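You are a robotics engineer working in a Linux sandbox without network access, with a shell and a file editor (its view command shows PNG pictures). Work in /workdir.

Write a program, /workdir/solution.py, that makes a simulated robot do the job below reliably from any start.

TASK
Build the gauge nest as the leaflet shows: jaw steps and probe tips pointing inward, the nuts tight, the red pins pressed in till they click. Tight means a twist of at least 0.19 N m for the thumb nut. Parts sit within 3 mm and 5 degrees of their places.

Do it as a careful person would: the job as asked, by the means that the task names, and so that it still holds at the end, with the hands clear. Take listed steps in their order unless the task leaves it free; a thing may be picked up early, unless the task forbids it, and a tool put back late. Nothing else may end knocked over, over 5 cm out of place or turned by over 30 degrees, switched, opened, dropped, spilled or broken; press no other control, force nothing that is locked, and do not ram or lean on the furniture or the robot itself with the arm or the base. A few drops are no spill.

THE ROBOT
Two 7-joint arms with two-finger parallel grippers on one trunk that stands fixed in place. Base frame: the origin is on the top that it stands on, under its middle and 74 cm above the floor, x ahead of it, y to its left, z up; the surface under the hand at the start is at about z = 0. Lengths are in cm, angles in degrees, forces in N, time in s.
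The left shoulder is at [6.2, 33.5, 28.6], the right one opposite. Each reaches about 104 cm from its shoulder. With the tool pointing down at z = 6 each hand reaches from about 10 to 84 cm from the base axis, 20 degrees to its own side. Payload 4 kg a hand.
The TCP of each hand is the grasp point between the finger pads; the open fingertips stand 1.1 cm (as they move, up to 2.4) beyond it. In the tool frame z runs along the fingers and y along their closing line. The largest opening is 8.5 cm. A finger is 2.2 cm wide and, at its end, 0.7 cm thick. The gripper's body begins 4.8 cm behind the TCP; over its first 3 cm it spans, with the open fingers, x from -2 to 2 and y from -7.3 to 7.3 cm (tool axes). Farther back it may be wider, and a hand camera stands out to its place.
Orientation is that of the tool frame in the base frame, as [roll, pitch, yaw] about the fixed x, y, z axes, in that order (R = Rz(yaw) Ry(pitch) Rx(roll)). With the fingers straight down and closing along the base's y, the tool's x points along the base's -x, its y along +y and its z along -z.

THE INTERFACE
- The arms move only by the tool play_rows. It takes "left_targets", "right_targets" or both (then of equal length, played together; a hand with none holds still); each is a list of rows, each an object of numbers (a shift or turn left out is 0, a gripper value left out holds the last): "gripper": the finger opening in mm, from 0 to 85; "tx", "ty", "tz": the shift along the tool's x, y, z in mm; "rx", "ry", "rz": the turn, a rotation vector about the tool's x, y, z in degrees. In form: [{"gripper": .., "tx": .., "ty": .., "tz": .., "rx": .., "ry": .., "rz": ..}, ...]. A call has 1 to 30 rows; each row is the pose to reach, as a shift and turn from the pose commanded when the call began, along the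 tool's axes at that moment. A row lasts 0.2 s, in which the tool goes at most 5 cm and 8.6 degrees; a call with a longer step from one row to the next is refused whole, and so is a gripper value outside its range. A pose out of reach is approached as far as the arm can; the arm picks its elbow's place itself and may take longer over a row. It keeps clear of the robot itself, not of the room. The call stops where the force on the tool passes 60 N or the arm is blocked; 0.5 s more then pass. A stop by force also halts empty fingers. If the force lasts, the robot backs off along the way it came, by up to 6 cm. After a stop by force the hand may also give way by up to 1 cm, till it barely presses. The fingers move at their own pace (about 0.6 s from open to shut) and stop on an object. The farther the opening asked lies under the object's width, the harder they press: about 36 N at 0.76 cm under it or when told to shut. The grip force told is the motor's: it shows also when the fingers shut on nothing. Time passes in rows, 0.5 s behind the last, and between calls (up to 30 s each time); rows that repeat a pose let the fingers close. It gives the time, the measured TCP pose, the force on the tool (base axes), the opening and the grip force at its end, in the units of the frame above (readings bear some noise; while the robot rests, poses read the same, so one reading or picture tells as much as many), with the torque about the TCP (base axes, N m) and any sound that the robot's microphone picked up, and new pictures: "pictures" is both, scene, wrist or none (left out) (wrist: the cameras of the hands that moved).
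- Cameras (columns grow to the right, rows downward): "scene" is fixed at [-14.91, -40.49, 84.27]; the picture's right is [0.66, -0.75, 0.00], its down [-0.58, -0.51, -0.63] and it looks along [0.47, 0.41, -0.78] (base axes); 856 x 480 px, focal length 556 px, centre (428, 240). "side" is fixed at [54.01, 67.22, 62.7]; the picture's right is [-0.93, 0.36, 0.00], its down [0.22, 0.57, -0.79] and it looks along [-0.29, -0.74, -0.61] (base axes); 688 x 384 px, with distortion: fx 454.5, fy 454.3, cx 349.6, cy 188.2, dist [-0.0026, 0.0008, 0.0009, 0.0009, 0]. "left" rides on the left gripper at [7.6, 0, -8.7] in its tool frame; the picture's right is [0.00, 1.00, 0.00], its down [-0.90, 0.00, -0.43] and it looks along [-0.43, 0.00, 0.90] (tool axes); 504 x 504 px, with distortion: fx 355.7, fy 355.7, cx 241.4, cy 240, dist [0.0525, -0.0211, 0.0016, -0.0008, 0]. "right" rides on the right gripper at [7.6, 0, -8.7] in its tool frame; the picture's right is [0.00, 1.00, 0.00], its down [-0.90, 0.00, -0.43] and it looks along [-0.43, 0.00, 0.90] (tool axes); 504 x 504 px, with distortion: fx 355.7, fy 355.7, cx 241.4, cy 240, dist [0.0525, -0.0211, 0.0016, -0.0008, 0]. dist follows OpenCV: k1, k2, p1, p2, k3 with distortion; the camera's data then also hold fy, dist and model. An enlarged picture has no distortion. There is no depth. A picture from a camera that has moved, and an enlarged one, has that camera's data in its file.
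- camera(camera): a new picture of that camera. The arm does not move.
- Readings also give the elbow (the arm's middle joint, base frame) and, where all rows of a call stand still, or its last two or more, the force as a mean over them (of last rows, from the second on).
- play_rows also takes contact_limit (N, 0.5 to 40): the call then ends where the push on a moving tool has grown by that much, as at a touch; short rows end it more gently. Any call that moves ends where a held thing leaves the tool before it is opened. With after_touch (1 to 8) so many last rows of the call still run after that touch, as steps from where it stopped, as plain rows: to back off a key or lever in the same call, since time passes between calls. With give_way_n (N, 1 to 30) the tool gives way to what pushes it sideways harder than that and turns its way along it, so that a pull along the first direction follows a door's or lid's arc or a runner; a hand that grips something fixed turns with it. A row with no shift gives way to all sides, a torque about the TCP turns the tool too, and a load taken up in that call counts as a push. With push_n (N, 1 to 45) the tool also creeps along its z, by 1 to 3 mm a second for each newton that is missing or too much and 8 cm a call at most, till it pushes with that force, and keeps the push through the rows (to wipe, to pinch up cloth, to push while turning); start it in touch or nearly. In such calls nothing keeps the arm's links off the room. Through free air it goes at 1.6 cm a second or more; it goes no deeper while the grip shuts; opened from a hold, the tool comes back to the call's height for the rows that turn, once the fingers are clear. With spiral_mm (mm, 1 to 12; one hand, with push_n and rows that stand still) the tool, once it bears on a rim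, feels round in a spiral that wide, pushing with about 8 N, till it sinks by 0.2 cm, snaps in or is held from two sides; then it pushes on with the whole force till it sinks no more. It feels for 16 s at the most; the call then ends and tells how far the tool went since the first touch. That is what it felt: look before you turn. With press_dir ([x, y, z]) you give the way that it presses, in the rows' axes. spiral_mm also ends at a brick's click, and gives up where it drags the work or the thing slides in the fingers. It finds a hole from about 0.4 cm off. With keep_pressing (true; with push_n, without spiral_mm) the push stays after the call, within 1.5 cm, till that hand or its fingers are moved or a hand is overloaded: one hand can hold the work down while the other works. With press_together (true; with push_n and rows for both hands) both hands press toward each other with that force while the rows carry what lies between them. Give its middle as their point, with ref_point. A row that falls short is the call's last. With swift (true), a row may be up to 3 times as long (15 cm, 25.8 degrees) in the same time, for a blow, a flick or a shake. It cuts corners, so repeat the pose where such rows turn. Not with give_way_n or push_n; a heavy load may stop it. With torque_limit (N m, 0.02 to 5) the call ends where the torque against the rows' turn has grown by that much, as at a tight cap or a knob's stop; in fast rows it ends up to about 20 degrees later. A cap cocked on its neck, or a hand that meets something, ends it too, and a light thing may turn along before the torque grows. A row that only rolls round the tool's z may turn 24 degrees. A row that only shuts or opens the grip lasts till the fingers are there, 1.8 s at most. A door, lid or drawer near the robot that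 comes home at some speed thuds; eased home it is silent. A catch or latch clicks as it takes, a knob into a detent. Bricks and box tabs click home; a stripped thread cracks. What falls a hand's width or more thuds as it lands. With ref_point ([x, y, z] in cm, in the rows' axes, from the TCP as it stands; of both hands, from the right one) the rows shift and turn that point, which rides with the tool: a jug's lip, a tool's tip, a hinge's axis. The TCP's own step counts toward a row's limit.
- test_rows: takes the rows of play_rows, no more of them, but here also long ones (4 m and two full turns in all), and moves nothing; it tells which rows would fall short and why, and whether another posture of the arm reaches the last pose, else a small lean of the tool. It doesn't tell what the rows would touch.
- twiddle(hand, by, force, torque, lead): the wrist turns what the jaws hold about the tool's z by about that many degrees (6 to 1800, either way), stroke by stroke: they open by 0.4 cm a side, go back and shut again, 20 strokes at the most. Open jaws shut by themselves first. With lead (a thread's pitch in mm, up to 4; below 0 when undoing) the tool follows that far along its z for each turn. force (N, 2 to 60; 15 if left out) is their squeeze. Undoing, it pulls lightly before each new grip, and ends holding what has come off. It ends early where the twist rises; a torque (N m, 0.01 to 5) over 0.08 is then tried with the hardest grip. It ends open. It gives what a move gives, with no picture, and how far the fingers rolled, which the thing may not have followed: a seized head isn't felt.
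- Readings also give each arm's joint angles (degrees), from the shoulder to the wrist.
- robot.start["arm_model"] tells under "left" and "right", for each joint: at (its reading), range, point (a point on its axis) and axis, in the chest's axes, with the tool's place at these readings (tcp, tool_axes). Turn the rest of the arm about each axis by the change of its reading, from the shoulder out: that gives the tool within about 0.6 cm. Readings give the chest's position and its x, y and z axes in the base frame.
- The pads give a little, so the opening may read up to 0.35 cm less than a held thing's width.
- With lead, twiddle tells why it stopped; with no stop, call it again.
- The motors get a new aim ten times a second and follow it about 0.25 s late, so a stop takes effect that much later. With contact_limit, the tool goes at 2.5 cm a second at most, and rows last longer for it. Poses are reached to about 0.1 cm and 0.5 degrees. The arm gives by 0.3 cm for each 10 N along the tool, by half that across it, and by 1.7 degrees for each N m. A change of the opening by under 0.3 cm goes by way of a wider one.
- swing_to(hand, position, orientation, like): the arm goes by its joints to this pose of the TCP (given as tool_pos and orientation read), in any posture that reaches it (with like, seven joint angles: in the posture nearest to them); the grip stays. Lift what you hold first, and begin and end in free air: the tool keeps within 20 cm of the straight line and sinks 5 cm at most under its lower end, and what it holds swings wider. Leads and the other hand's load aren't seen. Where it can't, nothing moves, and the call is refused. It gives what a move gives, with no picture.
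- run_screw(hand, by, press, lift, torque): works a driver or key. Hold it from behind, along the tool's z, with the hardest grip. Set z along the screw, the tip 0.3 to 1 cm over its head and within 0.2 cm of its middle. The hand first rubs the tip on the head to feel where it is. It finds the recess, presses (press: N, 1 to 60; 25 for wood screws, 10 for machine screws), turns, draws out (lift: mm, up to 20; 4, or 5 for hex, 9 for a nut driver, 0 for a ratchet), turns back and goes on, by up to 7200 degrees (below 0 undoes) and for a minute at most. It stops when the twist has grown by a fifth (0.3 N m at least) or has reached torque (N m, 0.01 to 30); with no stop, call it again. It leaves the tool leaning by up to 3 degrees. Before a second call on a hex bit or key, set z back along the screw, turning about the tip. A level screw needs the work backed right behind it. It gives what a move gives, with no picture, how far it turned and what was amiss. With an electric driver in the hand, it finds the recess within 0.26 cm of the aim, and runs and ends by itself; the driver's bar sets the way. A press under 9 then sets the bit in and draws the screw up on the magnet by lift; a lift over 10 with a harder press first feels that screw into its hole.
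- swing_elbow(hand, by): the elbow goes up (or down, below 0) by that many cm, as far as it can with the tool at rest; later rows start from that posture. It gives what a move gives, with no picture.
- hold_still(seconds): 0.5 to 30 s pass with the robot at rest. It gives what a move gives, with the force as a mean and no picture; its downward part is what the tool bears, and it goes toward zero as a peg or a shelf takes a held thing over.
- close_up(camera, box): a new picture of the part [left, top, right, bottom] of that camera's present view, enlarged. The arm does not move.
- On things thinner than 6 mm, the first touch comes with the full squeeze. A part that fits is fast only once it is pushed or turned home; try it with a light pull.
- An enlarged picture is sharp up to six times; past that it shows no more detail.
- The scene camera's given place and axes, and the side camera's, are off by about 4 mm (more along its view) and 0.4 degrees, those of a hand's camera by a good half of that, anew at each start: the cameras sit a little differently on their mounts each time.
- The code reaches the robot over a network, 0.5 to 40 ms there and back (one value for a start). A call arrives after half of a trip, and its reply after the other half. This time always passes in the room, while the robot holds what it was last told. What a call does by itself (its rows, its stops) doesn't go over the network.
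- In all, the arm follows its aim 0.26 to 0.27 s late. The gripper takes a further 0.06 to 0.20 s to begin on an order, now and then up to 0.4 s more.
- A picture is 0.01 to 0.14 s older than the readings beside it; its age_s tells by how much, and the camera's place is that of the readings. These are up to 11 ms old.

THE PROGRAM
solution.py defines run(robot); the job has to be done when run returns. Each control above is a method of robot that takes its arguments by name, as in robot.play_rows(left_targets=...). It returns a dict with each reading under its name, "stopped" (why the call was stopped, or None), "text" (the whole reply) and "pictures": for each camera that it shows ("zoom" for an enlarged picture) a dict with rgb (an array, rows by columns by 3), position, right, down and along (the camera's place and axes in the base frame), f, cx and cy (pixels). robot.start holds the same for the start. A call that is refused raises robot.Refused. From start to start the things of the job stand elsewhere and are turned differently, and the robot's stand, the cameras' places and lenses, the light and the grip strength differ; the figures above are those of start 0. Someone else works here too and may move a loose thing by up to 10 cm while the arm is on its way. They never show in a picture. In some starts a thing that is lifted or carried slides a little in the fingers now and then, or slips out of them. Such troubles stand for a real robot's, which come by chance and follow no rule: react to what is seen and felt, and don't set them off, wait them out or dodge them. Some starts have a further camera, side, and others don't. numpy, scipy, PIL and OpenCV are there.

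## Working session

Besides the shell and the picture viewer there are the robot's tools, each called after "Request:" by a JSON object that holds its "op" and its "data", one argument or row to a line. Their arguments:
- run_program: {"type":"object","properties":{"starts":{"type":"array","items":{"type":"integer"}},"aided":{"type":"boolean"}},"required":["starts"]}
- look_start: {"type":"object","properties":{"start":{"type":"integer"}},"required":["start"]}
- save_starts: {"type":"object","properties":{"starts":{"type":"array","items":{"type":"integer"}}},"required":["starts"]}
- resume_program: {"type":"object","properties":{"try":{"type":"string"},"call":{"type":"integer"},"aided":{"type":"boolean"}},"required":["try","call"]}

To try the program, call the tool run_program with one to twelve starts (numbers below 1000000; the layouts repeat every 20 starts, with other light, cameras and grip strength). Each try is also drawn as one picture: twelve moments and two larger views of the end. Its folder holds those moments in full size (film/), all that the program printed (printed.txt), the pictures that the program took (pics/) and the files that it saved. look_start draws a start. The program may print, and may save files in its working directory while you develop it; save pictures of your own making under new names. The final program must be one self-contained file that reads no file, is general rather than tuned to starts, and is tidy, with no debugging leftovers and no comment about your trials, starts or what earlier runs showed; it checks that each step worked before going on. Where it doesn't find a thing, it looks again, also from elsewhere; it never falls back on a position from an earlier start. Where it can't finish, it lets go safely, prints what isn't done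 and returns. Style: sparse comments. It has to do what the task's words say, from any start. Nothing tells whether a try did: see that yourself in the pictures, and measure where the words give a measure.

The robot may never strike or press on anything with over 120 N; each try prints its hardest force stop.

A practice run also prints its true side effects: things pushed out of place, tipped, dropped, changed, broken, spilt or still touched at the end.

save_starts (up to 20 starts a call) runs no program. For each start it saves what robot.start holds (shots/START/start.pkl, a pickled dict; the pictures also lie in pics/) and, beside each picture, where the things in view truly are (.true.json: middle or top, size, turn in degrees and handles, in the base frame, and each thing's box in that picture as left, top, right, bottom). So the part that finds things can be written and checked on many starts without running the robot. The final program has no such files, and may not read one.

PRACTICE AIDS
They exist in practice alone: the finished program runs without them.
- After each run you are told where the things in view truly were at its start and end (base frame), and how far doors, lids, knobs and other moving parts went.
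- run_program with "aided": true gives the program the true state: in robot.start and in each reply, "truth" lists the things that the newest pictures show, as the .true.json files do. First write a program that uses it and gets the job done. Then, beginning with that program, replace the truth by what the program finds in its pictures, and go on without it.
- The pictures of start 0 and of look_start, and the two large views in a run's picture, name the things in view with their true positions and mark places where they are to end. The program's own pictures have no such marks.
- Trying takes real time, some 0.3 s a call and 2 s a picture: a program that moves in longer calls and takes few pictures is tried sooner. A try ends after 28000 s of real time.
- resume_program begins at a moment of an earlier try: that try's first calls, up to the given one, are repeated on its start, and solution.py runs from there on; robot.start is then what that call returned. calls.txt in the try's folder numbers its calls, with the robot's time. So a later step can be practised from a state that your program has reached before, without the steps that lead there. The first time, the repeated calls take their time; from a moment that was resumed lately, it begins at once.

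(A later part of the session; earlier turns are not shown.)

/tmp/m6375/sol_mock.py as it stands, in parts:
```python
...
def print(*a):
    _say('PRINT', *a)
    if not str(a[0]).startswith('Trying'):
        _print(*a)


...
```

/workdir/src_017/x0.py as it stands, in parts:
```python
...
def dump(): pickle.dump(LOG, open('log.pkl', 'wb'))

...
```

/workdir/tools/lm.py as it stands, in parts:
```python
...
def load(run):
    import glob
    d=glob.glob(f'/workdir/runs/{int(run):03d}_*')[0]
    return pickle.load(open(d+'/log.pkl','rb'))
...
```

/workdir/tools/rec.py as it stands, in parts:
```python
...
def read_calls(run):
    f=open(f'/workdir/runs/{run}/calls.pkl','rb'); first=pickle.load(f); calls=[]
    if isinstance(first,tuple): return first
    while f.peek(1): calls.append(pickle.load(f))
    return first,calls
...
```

View /workdir/runs/017_start40/film.png

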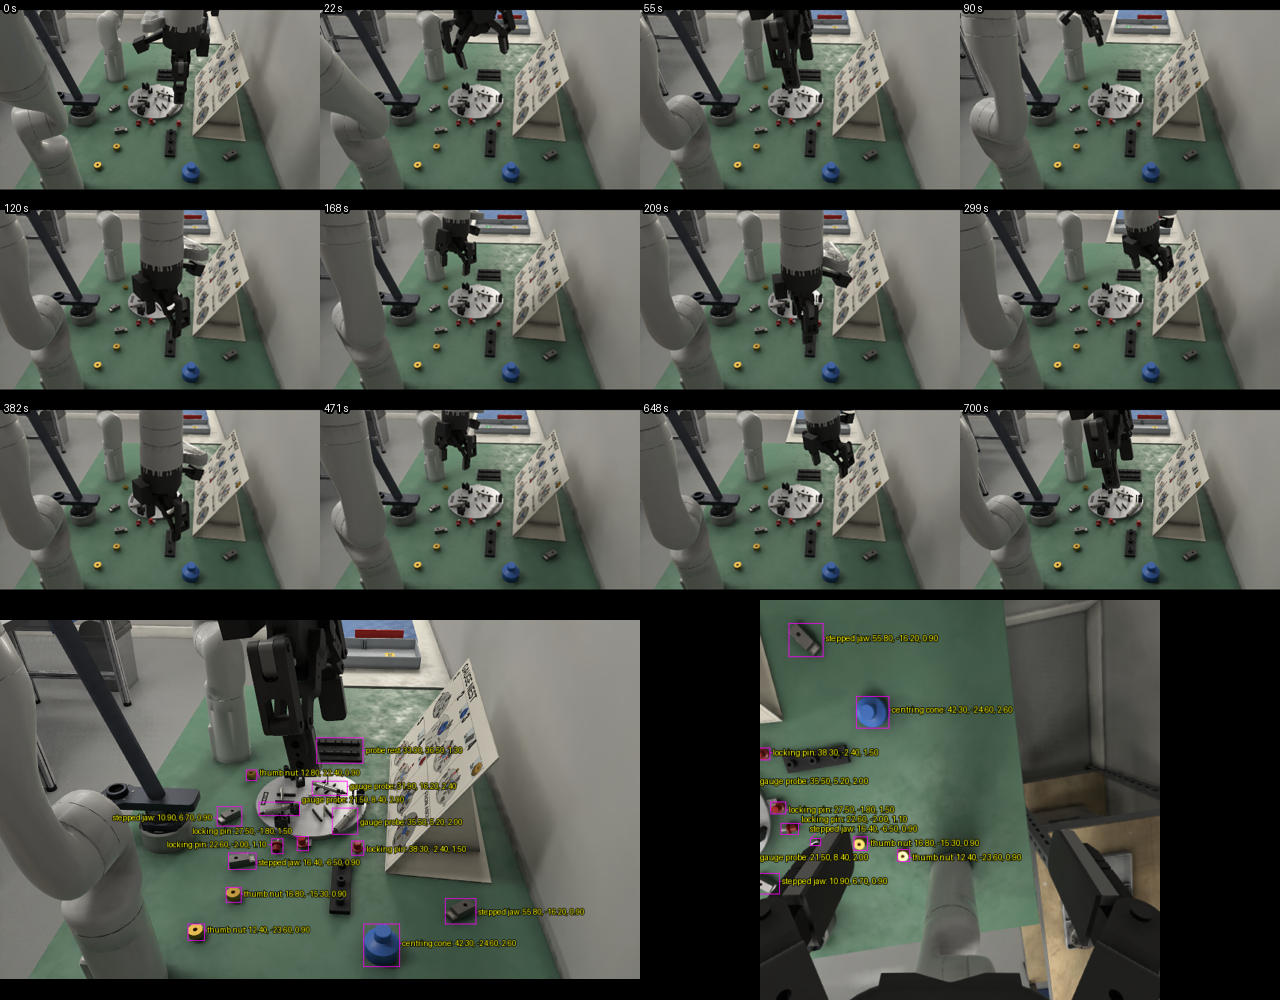

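```bash
cd /workdir && export OMP_NUM_THREADS=1 OPENBLAS_NUM_THREADS=1 && cat > /tmp/q.py <<'E'
import sys,json,time,glob; sys.path[:0]=['/workdir/tools']
from rec import *
np.set_printoptions(suppress=True,precision=1,linewidth=200)
first,calls=read_calls('017_start40')
print('start',first['right_tool_pos'],first['right_orientation'],first['right_joint angles'],first['right_elbow'])
for i,(n,k,r) in enumerate(calls[:60]):
    if isinstance(r,dict) and (k.get('hand')=='right' or 'right_targets' in k):
        print(i+1,n,r['right_tool_pos'],r['right_joint angles'],r['right_elbow'],(r['stopped'] or '')[:60],np.array(k.get('like',[])))
print()
PL=json.load(open('/workdir/tools/plates.json'))
for d in sorted(glob.glob('/workdir/runs/01[57]_*')):
    run=d.split('/')[-1]
    try: f=open(d+'/calls.pkl','rb'); first=pickle.load(f)
    except Exception: continue
    if isinstance(first,tuple): first=first[0]
    print(run,PL[str(int(run.split('t')[-1])%20)][:2],'R',np.array(first['right_tool_pos']),np.array(first['right_joint angles']),np.array(first['right_elbow']),'L',np.array(first['left_elbow']))
E
python /tmp/q.py; grep -l "leant" runs/*/log.txt
```

```text
start [37.39, -26.74, 34.74] [-180.0, 0.0, 180.0] [119.1, -30.5, 72.9, 99.3, 29.0, 90.4, 131.5] [16.99, -50.57, 65.29]
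1 play_rows [37.39, -26.74, 34.74] [119.1, -30.5, 72.9, 99.3, 29.0, 90.4, 131.5] [16.99, -50.57, 65.29]  []
3 swing_to [35.93, -30.02, 39.88] [99.2, -28.8, 57.4, 97.2, 26.2, 92.6, 99.9] [9.94, -52.34, 65.54] stopped (right hand): the arm was blocked (upper arm on some [-10.1 -10.5   0.   88.6   0.   91.9  -0. ]
5 swing_to [35.76, -29.87, 40.18] [98.1, -28.1, 56.5, 97.0, 25.7, 92.5, 98.4] [9.41, -51.77, 65.81] stopped (right hand): the arm was blocked; the commanded pos [-10.1 -10.5   0.   88.6   0.   91.9  -0. ]
6 swing_to [35.32, -29.9, 41.0] [96.5, -27.6, 53.9, 96.6, 26.0, 93.6, 91.6] [8.64, -51.8, 66.13] stopped (right hand): the arm was blocked (upper arm on some [-10.1 -10.5   0.   88.6   0.   91.9  -0. ]
7 swing_to [35.25, -29.82, 40.94] [97.9, -27.8, 54.0, 96.6, 26.8, 94.2, 90.4] [9.46, -51.93, 66.5] stopped (right hand): the arm was blocked (forearm on someth [-10.1 -10.5   0.   88.6   0.   91.9  -0. ]
8 swing_to [34.95, -27.92, 41.62] [97.2, -27.4, 50.3, 97.1, 26.5, 92.8, 81.1] [9.32, -51.57, 66.25] stopped (right hand): the arm was blocked (upper arm on some [ 26.6  -0.2   0.  106.5  -0.   58.7   0. ]
9 swing_to [34.94, -27.72, 41.62] [97.7, -27.4, 50.3, 97.0, 26.5, 92.8, 80.6] [9.42, -51.62, 66.08] stopped (right hand): the arm was blocked; the commanded pos [ 54.2   8.1   0.  103.6   0.   76.3   0. ]
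10 swing_to [34.19, -26.98, 41.8] [97.7, -27.2, 47.5, 97.8, 27.1, 93.2, 74.9] [9.07, -51.22, 66.09] stopped (right hand): the arm was blocked (upper arm on some [ -2.   -2.5   0.  110.5  -0.   72.   20. ]
11 play_rows [34.29, -27.09, 41.83] [97.8, -27.2, 47.7, 97.7, 27.2, 93.3, 74.8] [9.07, -51.22, 66.09]  []
13 swing_to [33.85, -26.98, 42.44] [96.9, -26.9, 45.7, 97.2, 27.3, 94.2, 68.9] [9.35, -51.24, 66.51] stopped (right hand): the arm was blocked (upper arm on some [-10.1 -10.5   0.   88.6   0.   91.9  -0. ]
15 swing_to [33.52, -26.82, 42.85] [95.6, -26.6, 44.2, 97.0, 26.9, 94.4, 65.3] [8.47, -51.51, 66.26] stopped (right hand): the arm was blocked (upper arm on some [-10.1 -10.5   0.   88.6   0.   91.9  -0. ]
16 swing_to [33.17, -26.48, 43.22] [97.6, -26.8, 43.3, 96.7, 27.9, 95.9, 60.2] [9.12, -51.02, 66.4] stopped (right hand): the arm was blocked (upper arm on some [-10.1 -10.5   0.   88.6   0.   91.9  -0. ]
17 swing_to [32.65, -26.37, 43.79] [97.1, -26.6, 41.4, 96.2, 28.1, 97.1, 54.6] [8.68, -51.23, 66.07] stopped (right hand): the arm was blocked (upper arm on some [-10.1 -10.5   0.   88.6   0.   91.9  -0. ]
18 swing_to [32.57, -26.12, 43.71] [96.6, -26.4, 41.3, 96.3, 27.4, 96.5, 55.6] [9.0, -51.24, 66.51] stopped (right hand): the arm was blocked; the commanded pos [ 23.9  -0.4   0.  104.7  -3.7  61.   14. ]
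19 swing_to [23.98, -7.98, 28.95] [54.9, 7.6, -0.7, 102.3, 1.6, 78.1, 8.0] [9.52, -29.03, 70.51]  [ 55.5   7.5   0.  102.3   1.2  78.    8.4]
21 swing_to [34.0, -34.06, 31.03] [3.9, -3.2, 6.1, 109.1, 0.2, 74.1, 30.4] [3.8, -33.85, 70.6]  [ -2.   -2.9   0.  109.   -0.   73.9  30. ]
23 play_rows [34.01, -34.04, 31.03] [4.0, -3.2, 6.1, 109.1, 0.3, 74.1, 30.0] [3.8, -33.85, 70.6]  []
25 swing_to [33.98, -37.98, 46.03] [-8.7, -10.6, 1.2, 88.6, 0.4, 92.0, -0.3] [-1.84, -32.69, 69.61]  [-10.1 -10.5   0.   88.6   0.   91.9  -0. ]
26 swing_to [39.94, -15.94, 34.0] [8.5, 0.1, -12.8, 102.3, -7.1, 64.1, 27.6] [5.97, -33.71, 70.56]  [ 21.4  -0.1   0.  102.6  -7.   64.   27.5]
28 swing_to [23.99, -8.02, 30.05] [52.8, 6.8, -4.0, 101.2, 2.9, 79.5, 16.5] [9.47, -29.54, 70.38]  [ 56.7   6.9   0.  101.2   2.4  79.6  17. ]
30 swing_to [33.98, -34.02, 31.98] [2.5, -3.5, 4.5, 107.6, 0.3, 75.9, 39.8] [3.46, -33.59, 70.59]  [ -2.   -3.3   0.  107.5  -0.   75.8  40. ]
32 play_rows [33.97, -33.97, 31.99] [2.6, -3.5, 4.6, 107.6, 0.2, 75.9, 39.9] [3.46, -33.59, 70.59]  []
34 swing_to [34.01, -38.0, 46.02] [-9.2, -10.7, 1.0, 88.7, 0.2, 91.8, 0.2] [-1.9, -32.32, 69.67]  [-10.1 -10.5   0.   88.6   0.   91.9  -0. ]
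35 swing_to [40.04, -15.98, 35.01] [20.7, -1.0, -5.5, 101.5, -0.3, 64.6, 0.3] [5.44, -33.54, 70.79]  [ 26.6  -1.2   0.  101.8  -0.   64.4   0. ]
37 swing_to [23.96, -8.03, 31.02] [48.3, 6.8, -6.4, 99.3, 0.6, 81.8, -0.6] [9.64, -29.73, 70.54]  [54.2  6.8  0.  99.4  0.  81.8  0. ]
39 swing_to [34.01, -34.0, 33.0] [1.0, -3.7, 3.2, 105.9, 0.1, 77.9, 20.0] [3.37, -33.45, 70.66]  [ -2.   -3.6   0.  105.9  -0.   77.7  20. ]
41 swing_to [32.24, 9.43, 12.12] [50.9, 36.6, 0.4, 92.9, -15.8, 51.4, -81.2] [22.21, -13.87, 62.45]  [ 50.8  36.6   0.   93.  -15.5  51.1 -81.8]
43 swing_to [26.16, 11.31, 18.99] [72.7, 19.8, -1.1, 111.8, 27.0, 30.9, -55.8] [10.81, -19.32, 68.16]  [ 74.   20.    0.  111.8  26.9  30.9 -55.9]
45 swing_to [29.55, 10.51, 12.97] [46.9, 32.3, -1.0, 104.5, -35.1, 40.7, 98.1] [21.83, -17.05, 64.32]  [ 47.6  32.4   0.  104.4 -36.   41.   98.7]
47 swing_to [21.36, 9.11, 15.25] [75.0, 24.0, -1.0, 109.2, 14.5, 39.1, 122.6] [10.79, -16.6, 66.97]  [ 75.9  24.2   0.  108.9  13.8  39.4 123.2]
49 play_rows [21.61, 9.37, 31.13] [73.1, 14.0, -3.1, 90.8, 10.4, 67.2, 129.7] [9.43, -23.37, 69.58]  []
51 swing_to [33.99, -38.03, 46.01] [-8.3, -10.6, 1.8, 88.6, 0.2, 92.0, 0.1] [-1.83, -32.41, 69.86]  [-10.1 -10.5   0.   88.6   0.   91.9  -0. ]
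52 swing_to [39.97, -15.98, 31.95] [19.0, 0.2, -4.8, 106.0, -3.7, 59.4, 14.4] [6.35, -33.5, 70.83]  [ 23.9   0.    0.  106.3  -3.8  59.1  14.2]
54 swing_to [23.97, -7.98, 28.01] [54.0, 7.9, -1.6, 103.8, 1.6, 76.0, 8.1] [9.55, -28.48, 70.32]  [ 55.5   8.    0.  103.7   1.3  76.2   8.4]
56 swing_to [33.97, -34.08, 29.98] [2.7, -2.9, 4.7, 110.8, 0.4, 71.9, 29.7] [3.77, -33.63, 70.84]  [ -2.   -2.5   0.  110.5  -0.   72.   30. ]
58 play_rows [33.95, -33.9, 31.0] [2.9, -3.4, 4.5, 109.3, 0.5, 73.8, 29.3] [3.62, -33.82, 70.72]  []
60 swing_to [33.98, -38.0, 46.03] [-8.4, -10.5, 1.5, 88.4, 0.4, 92.2, -0.1] [-1.98, -32.24, 69.99]  [-10.1 -10.5   0.   88.6   0.   91.9  -0. ]

015_start21 [33, 8] R [ 51.2 -41.   32.5] [  27.6   28.2   62.4   79.3  -24.8   87.  -146.8] [ 24.6 -24.2  65.2] L [28.7 26.4 63.3]
015_start23 [33, 8] R [ 46.4 -28.4  33.9] [-40.9  31.7 -79.7  84.1  31.2  89.6 142.7] [ 21.6 -47.9  64.6] L [22.7 29.8 67.3]
015_start24 [33, 18] R [ 48.2 -25.   30.4] [-26.5  26.9 -57.6  85.2  22.8  80.3 147.9] [ 22.6 -42.   66.5] L [15.5 33.  69.7]
015_start26 [33, 8] R [ 48.5 -24.5  30.7] [-27.9  29.4 -63.1  84.   26.3  82.4 144.4] [ 23.6 -43.4  65.6] L [14.2 29.5 69.7]
015_start28 [33, 8] R [ 48.8 -24.   28.7] [-26.5  30.6 -61.9  86.1  27.3  79.5 142.9] [ 24.6 -43.5  65.2] L [22.8 34.1 67.2]
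015_start29 [33, -2] R [ 46.  -39.7  33. ] [  40.9   23.8   75.1   88.8  -23.    85.1 -145. ] [ 19.7 -22.3  66.8] L [29.6 28.7 63.5]
015_start32 [28, 13] R [ 43.5 -14.8  30.2] [ -2.8  20.  -40.   88.   13.1  76.7 141.5] [ 19.9 -34.5  68.6] L [19.2 52.2 63.8]
015_start33 [33, 18] R [ 47.7 -26.1  33. ] [-32.8  29.  -68.6  82.6  26.9  86.4 145.2] [ 22.1 -45.   65.7] L [27.8 46.3 62.1]
017_start40 [28, 13] R [ 37.4 -26.7  34.7] [119.1 -30.5  72.9  99.3  29.   90.4 131.5] [ 17.  -50.6  65.3] L [20.2 30.4 68.1]
017_start42 [33, 3] R [ 42.1 -46.4  36.2] [  25.5   13.7   59.7   86.9  -11.8   86.1 -145.7] [ 15.6 -29.5  69.3] L [30.6 20.9 60.7]
017_start45 [33, 18] R [45.8 -4.4 25.7] [ 25.5  28.  -16.1  80.2   7.8  72.9 137.8] [ 23.7 -25.1  65.8] L [19.4 51.1 64.2]
017_start47 [33, 18] R [ 44.8 -10.2  28.6] [  9.7  23.6 -30.8  84.3  12.2  75.4 138.6] [ 22.4 -30.8  67.3] L [21.9 49.4 63.8]
017_start50 [33, 3] R [ 45.6 -29.6  29.2] [-44.7  38.6 -86.9  92.4  38.6  86.1 135.6] [ 23.7 -51.9  62. ] L [21.7 28.1 67.3]
017_start51 [33, 8] R [ 45.9 -29.1  26.4] [-43.3  41.4 -86.2  95.5  41.6  83.3 132.4] [ 25.4 -52.6  60.6] L [21.8 34.3 67.3]
017_start54 [33, 18] R [37.1 -5.8 31.4] [ 31.5  15.3 -12.6  87.7   3.5  77.3 135.6] [ 15.7 -27.8  69.2] L [23.7 21.8 65.2]
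017_start55 [33, 13] R [ 47.8 -32.4  29. ] [-42.5  30.9 -69.2  89.2  29.2  80.1 150.9] [ 20.9 -48.   65. ] L [21.9 31.7 67.6]
017_start56 [28, 13] R [ 42.4 -17.9  34.7] [-12.   16.1 -45.9  85.3  11.6  83.4 145.8] [ 17.  -36.1  69.1] L [17.7 34.9 69. ]
017_start57 [33, 18] R [ 44.3 -12.3  25.8] [  4.6  23.5 -34.   90.7  13.7  69.9 138.9] [ 22.3 -32.3  67.2] L [17.8 23.4 67.9]
017_start58 [33, -2] R [ 46.7 -41.9  26.8] [  27.2   22.6   56.4   95.1  -19.6   72.9 -147. ] [ 21.3 -26.1  67.4] L [21.7 27.9 67.3]
017_start59 [28, 8] R [ 44.8 -30.8  31.8] [-48.2  36.  -88.5  90.3  36.   88.8 139.2] [ 21.2 -52.1  63. ] L [20.8 28.4 67.6]
runs/017_start40/log.txt
```

Request:
{"op": "look_start", "data": {
  "start": 40
}}

```text
t: 0.0
left_tool_pos: [44.55, 11.39, 30.83]
left_orientation: [180.0, 0.0, -180.0]
left_wrist_force: [0.1, 0.1, 0.0]
left_moment: [0.01, 0.02, 0.01]
left_gripper_width: 8.52
left_grasp_force: 0.1
left_joint angles: [11.8, 20.7, -25.1, 82.9, 8.8, 78.3, 142.7]
left_elbow: [20.24, 30.37, 68.06]
right_tool_pos: [37.39, -26.74, 34.74]
right_orientation: [-180.0, 0.0, 180.0]
right_wrist_force: [-0.2, 0.2, 0.3]
right_moment: [-0.01, 0.04, -0.02]
right_gripper_width: 8.52
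right_grasp_force: 0.0
right_joint angles: [119.1, -30.5, 72.9, 99.3, 29.0, 90.4, 131.5]
right_elbow: [16.99, -50.57, 65.29]
chest position: [-0.0, 0.01, 28.57]
chest axes: [[1.0, 0.0, 0.0], [0.0, 1.0, 0.0], [0.0, 0.0, 1.0]]
pictures: runs/018_start40/pics/000_scene.png, runs/018_start40/pics/000_right.png, runs/018_start40/pics/000_left.png, runs/018_start40/pics/000_side.png
```

```bash
cd /workdir && export OMP_NUM_THREADS=1 && python - <<'E'
from PIL import Image
a=Image.open('runs/018_start40/pics/000_side.png'); b=Image.open('runs/018_start40/pics/000_right.png')
im=Image.new('RGB',(688*2+504,768)); im.paste(a.resize((1376,768),Image.LANCZOS),(0,0)); im.paste(b,(1376,0)); im.resize((1500,613)).save('v/a.png')
E
sed -n 41,110p runs/017_start40/log.txt | sed 's/  */ /g' | grep -v "\. \(swing\|play\)\| go right" | cut -c1-170 | head -50
```

```text
 25.3 #15 !! TROUBLE the right arm did not get through
 25.3 #15 go left P[34.0,12.0,31.0]y-177t10
 27.5 #16 !! TROUBLE the right arm did not get through
 27.5 #16 go left P[22.0,4.0,29.0]y-141t5
 29.5 #17 !! TROUBLE the right arm did not get through
 30.1 #18 !! TROUBLE the right arm did not get through
 33.2 #20 look right V20 f363
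 36.7 #22 look right V22 f363
 36.7 #22 !! TROUBLE the base plate is not in sight
 36.7 #22 PRINT Trying again: the base plate is not in sight
 36.7 #22 survey
 41.2 #25 go left P[36.0,42.0,32.0]y-53t10
 41.2 #25 !! TROUBLE no free way for the left arm
 41.2 #25 go left P[34.0,12.0,32.0]y-167t10
 41.2 #25 !! TROUBLE no free way for the left arm
 41.2 #25 go left P[22.0,4.0,30.0]y-131t5
 41.2 #25 !! TROUBLE no free way for the left arm
 43.7 #27 look right V27 f363
 46.6 #29 look right V29 f363
 50.1 #31 look right V31 f363
 50.1 #31 !! TROUBLE the base plate is not in sight
 50.1 #31 PRINT Trying again: the base plate is not in sight
 50.1 #31 survey
 55.2 #34 go left P[36.0,42.0,33.0]y-73t10
 55.2 #34 !! TROUBLE no free way for the left arm
 55.2 #34 go left P[34.0,12.0,33.0]y173t10
 55.2 #34 !! TROUBLE no free way for the left arm
 55.2 #34 go left P[22.0,4.0,31.0]y-151t5
 55.2 #34 !! TROUBLE no free way for the left arm
 57.8 #36 look right V36 f363
 59.9 #38 look right V38 f363
 63.2 #40 look right V40 f363
 63.2 #40 calibrate right [V36 V38 V40]
 69.9 #42 look right V42 f363
```

View /workdir/v/a.png

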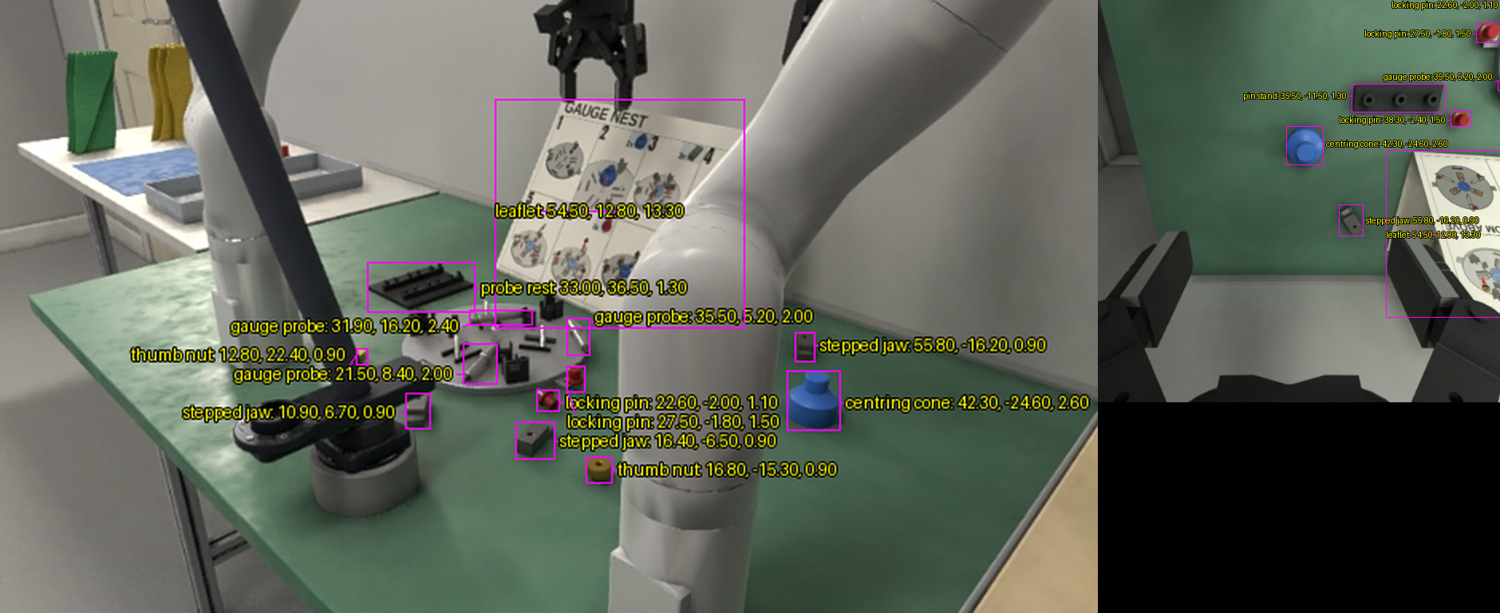

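Request:
{"op": "save_starts", "data": {
  "starts": [200,201,202,203,204,205,206,207,208,209,210,211,212,213,214,215,216,217,218,219]
}}

```text
shots/200: start.pkl, pics/000_scene.true.json, pics/000_right.true.json, pics/000_left.true.json, pics/000_side.true.json
shots/201: start.pkl, pics/000_scene.true.json, pics/000_right.true.json, pics/000_left.true.json, pics/000_side.true.json
shots/202: start.pkl, pics/000_scene.true.json, pics/000_right.true.json, pics/000_left.true.json, pics/000_side.true.json
shots/203: start.pkl, pics/000_scene.true.json, pics/000_right.true.json, pics/000_left.true.json, pics/000_side.true.json
shots/204: start.pkl, pics/000_scene.true.json, pics/000_right.true.json, pics/000_left.true.json, pics/000_side.true.json
shots/205: start.pkl, pics/000_scene.true.json, pics/000_right.true.json, pics/000_left.true.json, pics/000_side.true.json
shots/206: start.pkl, pics/000_scene.true.json, pics/000_right.true.json, pics/000_left.true.json, pics/000_side.true.json
shots/207: start.pkl, pics/000_scene.true.json, pics/000_right.true.json, pics/000_left.true.json, pics/000_side.true.json
shots/208: start.pkl, pics/000_scene.true.json, pics/000_right.true.json, pics/000_left.true.json, pics/000_side.true.json
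shots/209: start.pkl, pics/000_scene.true.json, pics/000_right.true.json, pics/000_left.true.json, pics/000_side.true.json
shots/210: start.pkl, pics/000_scene.true.json, pics/000_right.true.json, pics/000_left.true.json, pics/000_side.true.json
shots/211: start.pkl, pics/000_scene.true.json, pics/000_right.true.json, pics/000_left.true.json, pics/000_side.true.json
shots/212: start.pkl, pics/000_scene.true.json, pics/000_right.true.json, pics/000_left.true.json, pics/000_side.true.json
shots/213: start.pkl, pics/000_scene.true.json, pics/000_right.true.json, pics/000_left.true.json, pics/000_side.true.json
shots/214: start.pkl, pics/000_scene.true.json, pics/000_right.true.json, pics/000_left.true.json, pics/000_side.true.json
shots/215: start.pkl, pics/000_scene.true.json, pics/000_right.true.json, pics/000_left.true.json, pics/000_side.true.json
shots/216: start.pkl, pics/000_scene.true.json, pics/000_right.true.json, pics/000_left.true.json, pics/000_side.true.json
shots/217: start.pkl, pics/000_scene.true.json, pics/000_right.true.json, pics/000_left.true.json, pics/000_side.true.json
shots/218: start.pkl, pics/000_scene.true.json, pics/000_right.true.json, pics/000_left.true.json, pics/000_side.true.json
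shots/219: start.pkl, pics/000_scene.true.json, pics/000_right.true.json, pics/000_left.true.json, pics/000_side.true.json
```

Request:
{"op": "save_starts", "data": {
  "starts": [220,240,260,280,232,252,236,256,239,259,224,225,227,233,234,237,235,255,244,253]
}}

```text
shots/220: start.pkl, pics/000_scene.true.json, pics/000_right.true.json, pics/000_left.true.json, pics/000_side.true.json
shots/240: start.pkl, pics/000_scene.true.json, pics/000_right.true.json, pics/000_left.true.json, pics/000_side.true.json
shots/260: start.pkl, pics/000_scene.true.json, pics/000_right.true.json, pics/000_left.true.json, pics/000_side.true.json
shots/280: start.pkl, pics/000_scene.true.json, pics/000_right.true.json, pics/000_left.true.json, pics/000_side.true.json
shots/232: start.pkl, pics/000_scene.true.json, pics/000_right.true.json, pics/000_left.true.json, pics/000_side.true.json
shots/252: start.pkl, pics/000_scene.true.json, pics/000_right.true.json, pics/000_left.true.json, pics/000_side.true.json
shots/236: start.pkl, pics/000_scene.true.json, pics/000_right.true.json, pics/000_left.true.json, pics/000_side.true.json
shots/256: start.pkl, pics/000_scene.true.json, pics/000_right.true.json, pics/000_left.true.json, pics/000_side.true.json
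shots/239: start.pkl, pics/000_scene.true.json, pics/000_right.true.json, pics/000_left.true.json, pics/000_side.true.json
shots/259: start.pkl, pics/000_scene.true.json, pics/000_right.true.json, pics/000_left.true.json, pics/000_side.true.json
shots/224: start.pkl, pics/000_scene.true.json, pics/000_right.true.json, pics/000_left.true.json, pics/000_side.true.json
shots/225: start.pkl, pics/000_scene.true.json, pics/000_right.true.json, pics/000_left.true.json, pics/000_side.true.json
shots/227: start.pkl, pics/000_scene.true.json, pics/000_right.true.json, pics/000_left.true.json, pics/000_side.true.json
shots/233: start.pkl, pics/000_scene.true.json, pics/000_right.true.json, pics/000_left.true.json, pics/000_side.true.json
shots/234: start.pkl, pics/000_scene.true.json, pics/000_right.true.json, pics/000_left.true.json, pics/000_side.true.json
shots/237: start.pkl, pics/000_scene.true.json, pics/000_right.true.json, pics/000_left.true.json, pics/000_side.true.json
shots/235: start.pkl, pics/000_scene.true.json, pics/000_right.true.json, pics/000_left.true.json, pics/000_side.true.json
shots/255: start.pkl, pics/000_scene.true.json, pics/000_right.true.json, pics/000_left.true.json, pics/000_side.true.json
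shots/244: start.pkl, pics/000_scene.true.json, pics/000_right.true.json, pics/000_left.true.json, pics/000_side.true.json
shots/253: start.pkl, pics/000_scene.true.json, pics/000_right.true.json, pics/000_left.true.json, pics/000_side.true.json
```

```bash
cd /workdir && export OMP_NUM_THREADS=1 OPENBLAS_NUM_THREADS=1 && cat > /tmp/q.py <<'E'
import pickle,glob,json,numpy as np
np.set_printoptions(suppress=True,precision=0,linewidth=200)
PL=json.load(open('/workdir/tools/plates.json'))
rows=[]
for d in glob.glob('/workdir/shots/*/start.pkl'):
    n=int(d.split('/')[-2]); s=pickle.load(open(d,'rb')); rows.append((n%20,n,{k:v for k,v in s.items() if k!='pictures'}))
for _,n,s in sorted(rows,key=lambda r:r[:2]):
    py=PL[str(n%20)][1]
    odd=s['right_joint angles'][1]<5 or s['left_joint angles'][1]<5 or s['right_elbow'][1]-py<-60 or abs(s['left_joint angles'][2])>70
    if odd: print(n,py,'R',np.array(s['right_tool_pos']),np.array(s['right_joint angles']),np.array(s['right_elbow']),'L',np.array(s['left_tool_pos']),np.array(s['left_joint angles']),np.array(s['left_elbow']))
for a in ('left','right'):
    P=np.array([s[a+'_tool_pos'] for _,_,s in rows]); print(a,len(P),P.min(0),P.max(0)); P=np.array([s[a+'_joint angles'] for _,_,s in rows]); print(P.min(0),P.max(0))
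print([j['range'] for j in rows[0][2]['arm_model']['right']['joints']] if 'joints' in rows[0][2]['arm_model']['right'] else rows[0][2]['arm_model']['right'])
pickle.dump([(n,s) for _,n,s in rows],open('/workdir/tools/starts.pkl','wb'))
E
python /tmp/q.py
```

```text
0 13 R [ 45. -30.  28.] [-46.  40. -89.  95.  41.  85. 134.] [ 24. -53.  61.] L [45.  7. 36.] [ 20.  23. -21.  69.   8.  89. 140.] [21. 28. 68.]
200 13 R [ 48. -26.  26.] [-35.  35. -73.  92.  34.  78. 138.] [ 25. -47.  63.] L [45.  8. 30.] [ 16.  24. -25.  80.  10.  78. 139.] [23. 29. 67.]
220 13 R [ 36. -29.  34.] [113. -32.  68. 103.  30.  90. 131.] [ 16. -53.  64.] L [44. 12. 27.] [  5.  23. -33.  89.  13.  72. 140.] [22. 32. 67.]
240 13 R [ 45. -31.  32.] [-49.  36. -89.  90.  36.  89. 140.] [ 21. -52.  63.] L [37.  8. 35.] [ 25.  12. -18.  85.   4.  83. 137.] [14. 29. 70.]
260 13 R [ 42. -34.  32.] [118. -40.  78.  98.  39.  92. 137.] [ 20. -56.  61.] L [45.  8. 34.] [ 19.  23. -22.  72.   9.  86. 140.] [22. 28. 67.]
201 8 R [ 42. -34.  25.] [120. -41.  85. 106.  42.  81. 136.] [ 21. -56.  61.] L [44. 13. 28.] [  3.  22. -36.  88.  13.  74. 140.] [22. 33. 68.]
204 18 R [ 47. -27.  35.] [-37.  29. -74.  81.  28.  91. 145.] [ 22. -46.  66.] L [43. 17. 34.] [ -5.  15. -37.  86.   9.  82. 148.] [16. 35. 69.]
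205 18 R [46. -6. 27.] [ 19.  26. -23.  81.  10.  74. 137.] [ 24. -27.  66.] L [42. 34. 35.] [-58.  35. -96.  90.  35.  94. 143.] [17. 54. 63.]
225 18 R [ 44. -12.  30.] [  5.  22. -35.  85.  13.  77. 139.] [ 22. -32.  68.] L [37. 27. 33.] [ -56.   30. -100.   99.   29.   88.  132.] [17. 50. 65.]
7 18 R [37. -8. 35.] [ 25.  12. -18.  85.   4.  83. 138.] [ 14. -30.  70.] L [40. 23. 34.] [-43.  34. -98.  92.  34.  92. 125.] [22. 50. 64.]
8 8 R [ 37. -27.  33.] [119. -32.  73. 103.  30.  88. 130.] [ 17. -52.  65.] L [44. 15. 26.] [ -1.  21. -37.  93.  13.  70. 141.] [21. 34. 68.]
209 -2 R [ 41. -36.  30.] [114. -41.  77. 103.  39.  88. 138.] [ 18. -57.  61.] L [45.  8. 34.] [ 20.  23. -20.  72.   8.  86. 141.] [21. 28. 67.]
212 13 R [ 44. -14.  33.] [ -1.  19. -39.  82.  12.  82. 142.] [ 20. -34.  69.] L [46. 29. 28.] [-42.  34. -76.  94.  33.  79. 141.] [23. 49. 64.]
232 13 R [ 44. -13.  28.] [  2.  22. -37.  89.  14.  73. 140.] [ 22. -33.  68.] L [48. 32. 28.] [-42.  33. -71.  90.  32.  80. 148.] [22. 49. 64.]
252 13 R [45. -9. 28.] [ 13.  25. -28.  83.  12.  75. 138.] [ 23. -29.  67.] L [45. 30. 29.] [-47.  38. -87.  93.  38.  86. 137.] [23. 52. 62.]
233 18 R [ 49. -24.  28.] [-29.  34. -67.  88.  31.  80. 139.] [ 25. -45.  64.] L [43. 16. 29.] [ -2.  18. -36.  91.  11.  74. 145.] [19. 34. 69.]
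253 18 R [ 49. -24.  29.] [-27.  30. -61.  86.  26.  80. 144.] [ 24. -43.  65.] L [43. 17. 34.] [ -4.  16. -37.  85.   9.  83. 147.] [17. 34. 69.]
234 18 R [ 45. -10.  31.] [  9.  23. -33.  81.  12.  79. 138.] [ 22. -31.  67.] L [45. 30. 32.] [-46.  39. -92.  89.  39.  92. 135.] [23. 53. 62.]
215 13 R [ 45. -31.  30.] [-47.  38. -89.  92.  38.  87. 137.] [ 22. -53.  62.] L [44. 13. 33.] [ -2.  22. -44.  82.  15.  83. 139.] [21. 34. 68.]
235 13 R [ 47. -27.  35.] [-38.  34. -82.  80.  33.  94. 140.] [ 23. -48.  64.] L [46.  6. 28.] [ 22.  26. -19.  80.   8.  76. 139.] [23. 27. 66.]
255 13 R [ 37. -27.  36.] [118. -30.  72.  98.  28.  92. 133.] [ 16. -50.  66.] L [45. 12. 28.] [  4.  24. -37.  87.  14.  74. 138.] [23. 32. 67.]
17 18 R [45. -8. 27.] [ 12.  26. -30.  84.  13.  74. 137.] [ 24. -30.  67.] L [46. 29. 28.] [-40.  30. -71.  92.  29.  78. 145.] [21. 47. 66.]
237 18 R [46. -6. 25.] [ 21.  27. -21.  83.  10.  72. 137.] [ 24. -27.  66.] L [44. 32. 35.] [  59.   21.   81.   89.  -20.   87. -158.] [15. 20. 68.]
left 60 [36.  2. 25.] [54. 42. 36.]
[ -58.   11. -100.   61.  -31.   68. -158.] [ 59.  39.  81.  99.  39.  94. 164.]
right 60 [ 36. -52.  25.] [54. -3. 36.]
[ -49.  -41.  -89.   79.  -30.   69. -151.] [120.  40.  85. 106.  42.  94. 147.]
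{'at': [-31.44, 34.78, -69.48, 90.51, 33.12, 77.99, 138.24], 'range': [[-175.0, 175.0], [-126.0, 126.0], [-175.0, 175.0], [2.0, 145.0], [-175.0, 175.0], [-117.0, 117.0], [-175.0, 175.0]], 'point': [[6.0, -33.0, -12.83], [5.72, -33.46, 0.0], [15.63, -40.26, 17.28], [25.56, -46.08, 34.9], [40.47, -32.05, 30.92], [48.19, -25.14, 28.73], [48.2, -25.12, 11.98]], 'axis': [[0.0, 0.0, 1.0], [0.5216, 0.8532, 0.0], [-0.4867, 0.2976, -0.8213], [-0.4734, 0.7004, 0.5343], [-0.7299, -0.6514, 0.2073], [-0.6659, 0.746, -0.0003], [-0.0008, -0.0003, 1.0]], 'slides': [False, False, False, False, False, False, False], 'tcp': [48.21, -25.12, -2.22], 'tool_axes': [[-1.0, 0.0002, -0.0008], [0.0002, 1.0, 0.0003], [0.0008, 0.0003, -1.0]]}
```

```bash
cd /workdir; ls; wc -l src/*.py; ls runs | tail -20; cat tools/mk.py
```

```text
pics
runs
shots
solution.py
src
src_013
src_015
src_017
start0
tools
v
   239 src/a_geom.py
   176 src/b_models.py
   295 src/c_vision.py
   156 src/d_arm.py
   311 src/e_scene.py
   298 src/f_plan.py
   482 src/g_job.py
    94 src/x0.py
   158 src/x_dev.py
  2209 total
015_start29
015_start30
015_start31
015_start32
015_start33
015_start34
016_start33
017_start40
017_start42
017_start45
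017_start47
017_start50
017_start51
017_start54
017_start55
017_start56
017_start57
017_start58
017_start59
018_start40
import sys,re; sys.path[:0]=['/workdir/tools']
from dev import build
src=build()
if 'final' not in sys.argv:
    dev=open('/workdir/src/x_dev.py').read()
    if 'skip' in sys.argv: dev=dev.replace('skip_tighten=False','skip_tighten=True')
    src+=dev
open('/workdir/solution.py','w').write(src); compile(src,'s','exec'); print(len(src.split('\n')),'lines')
```

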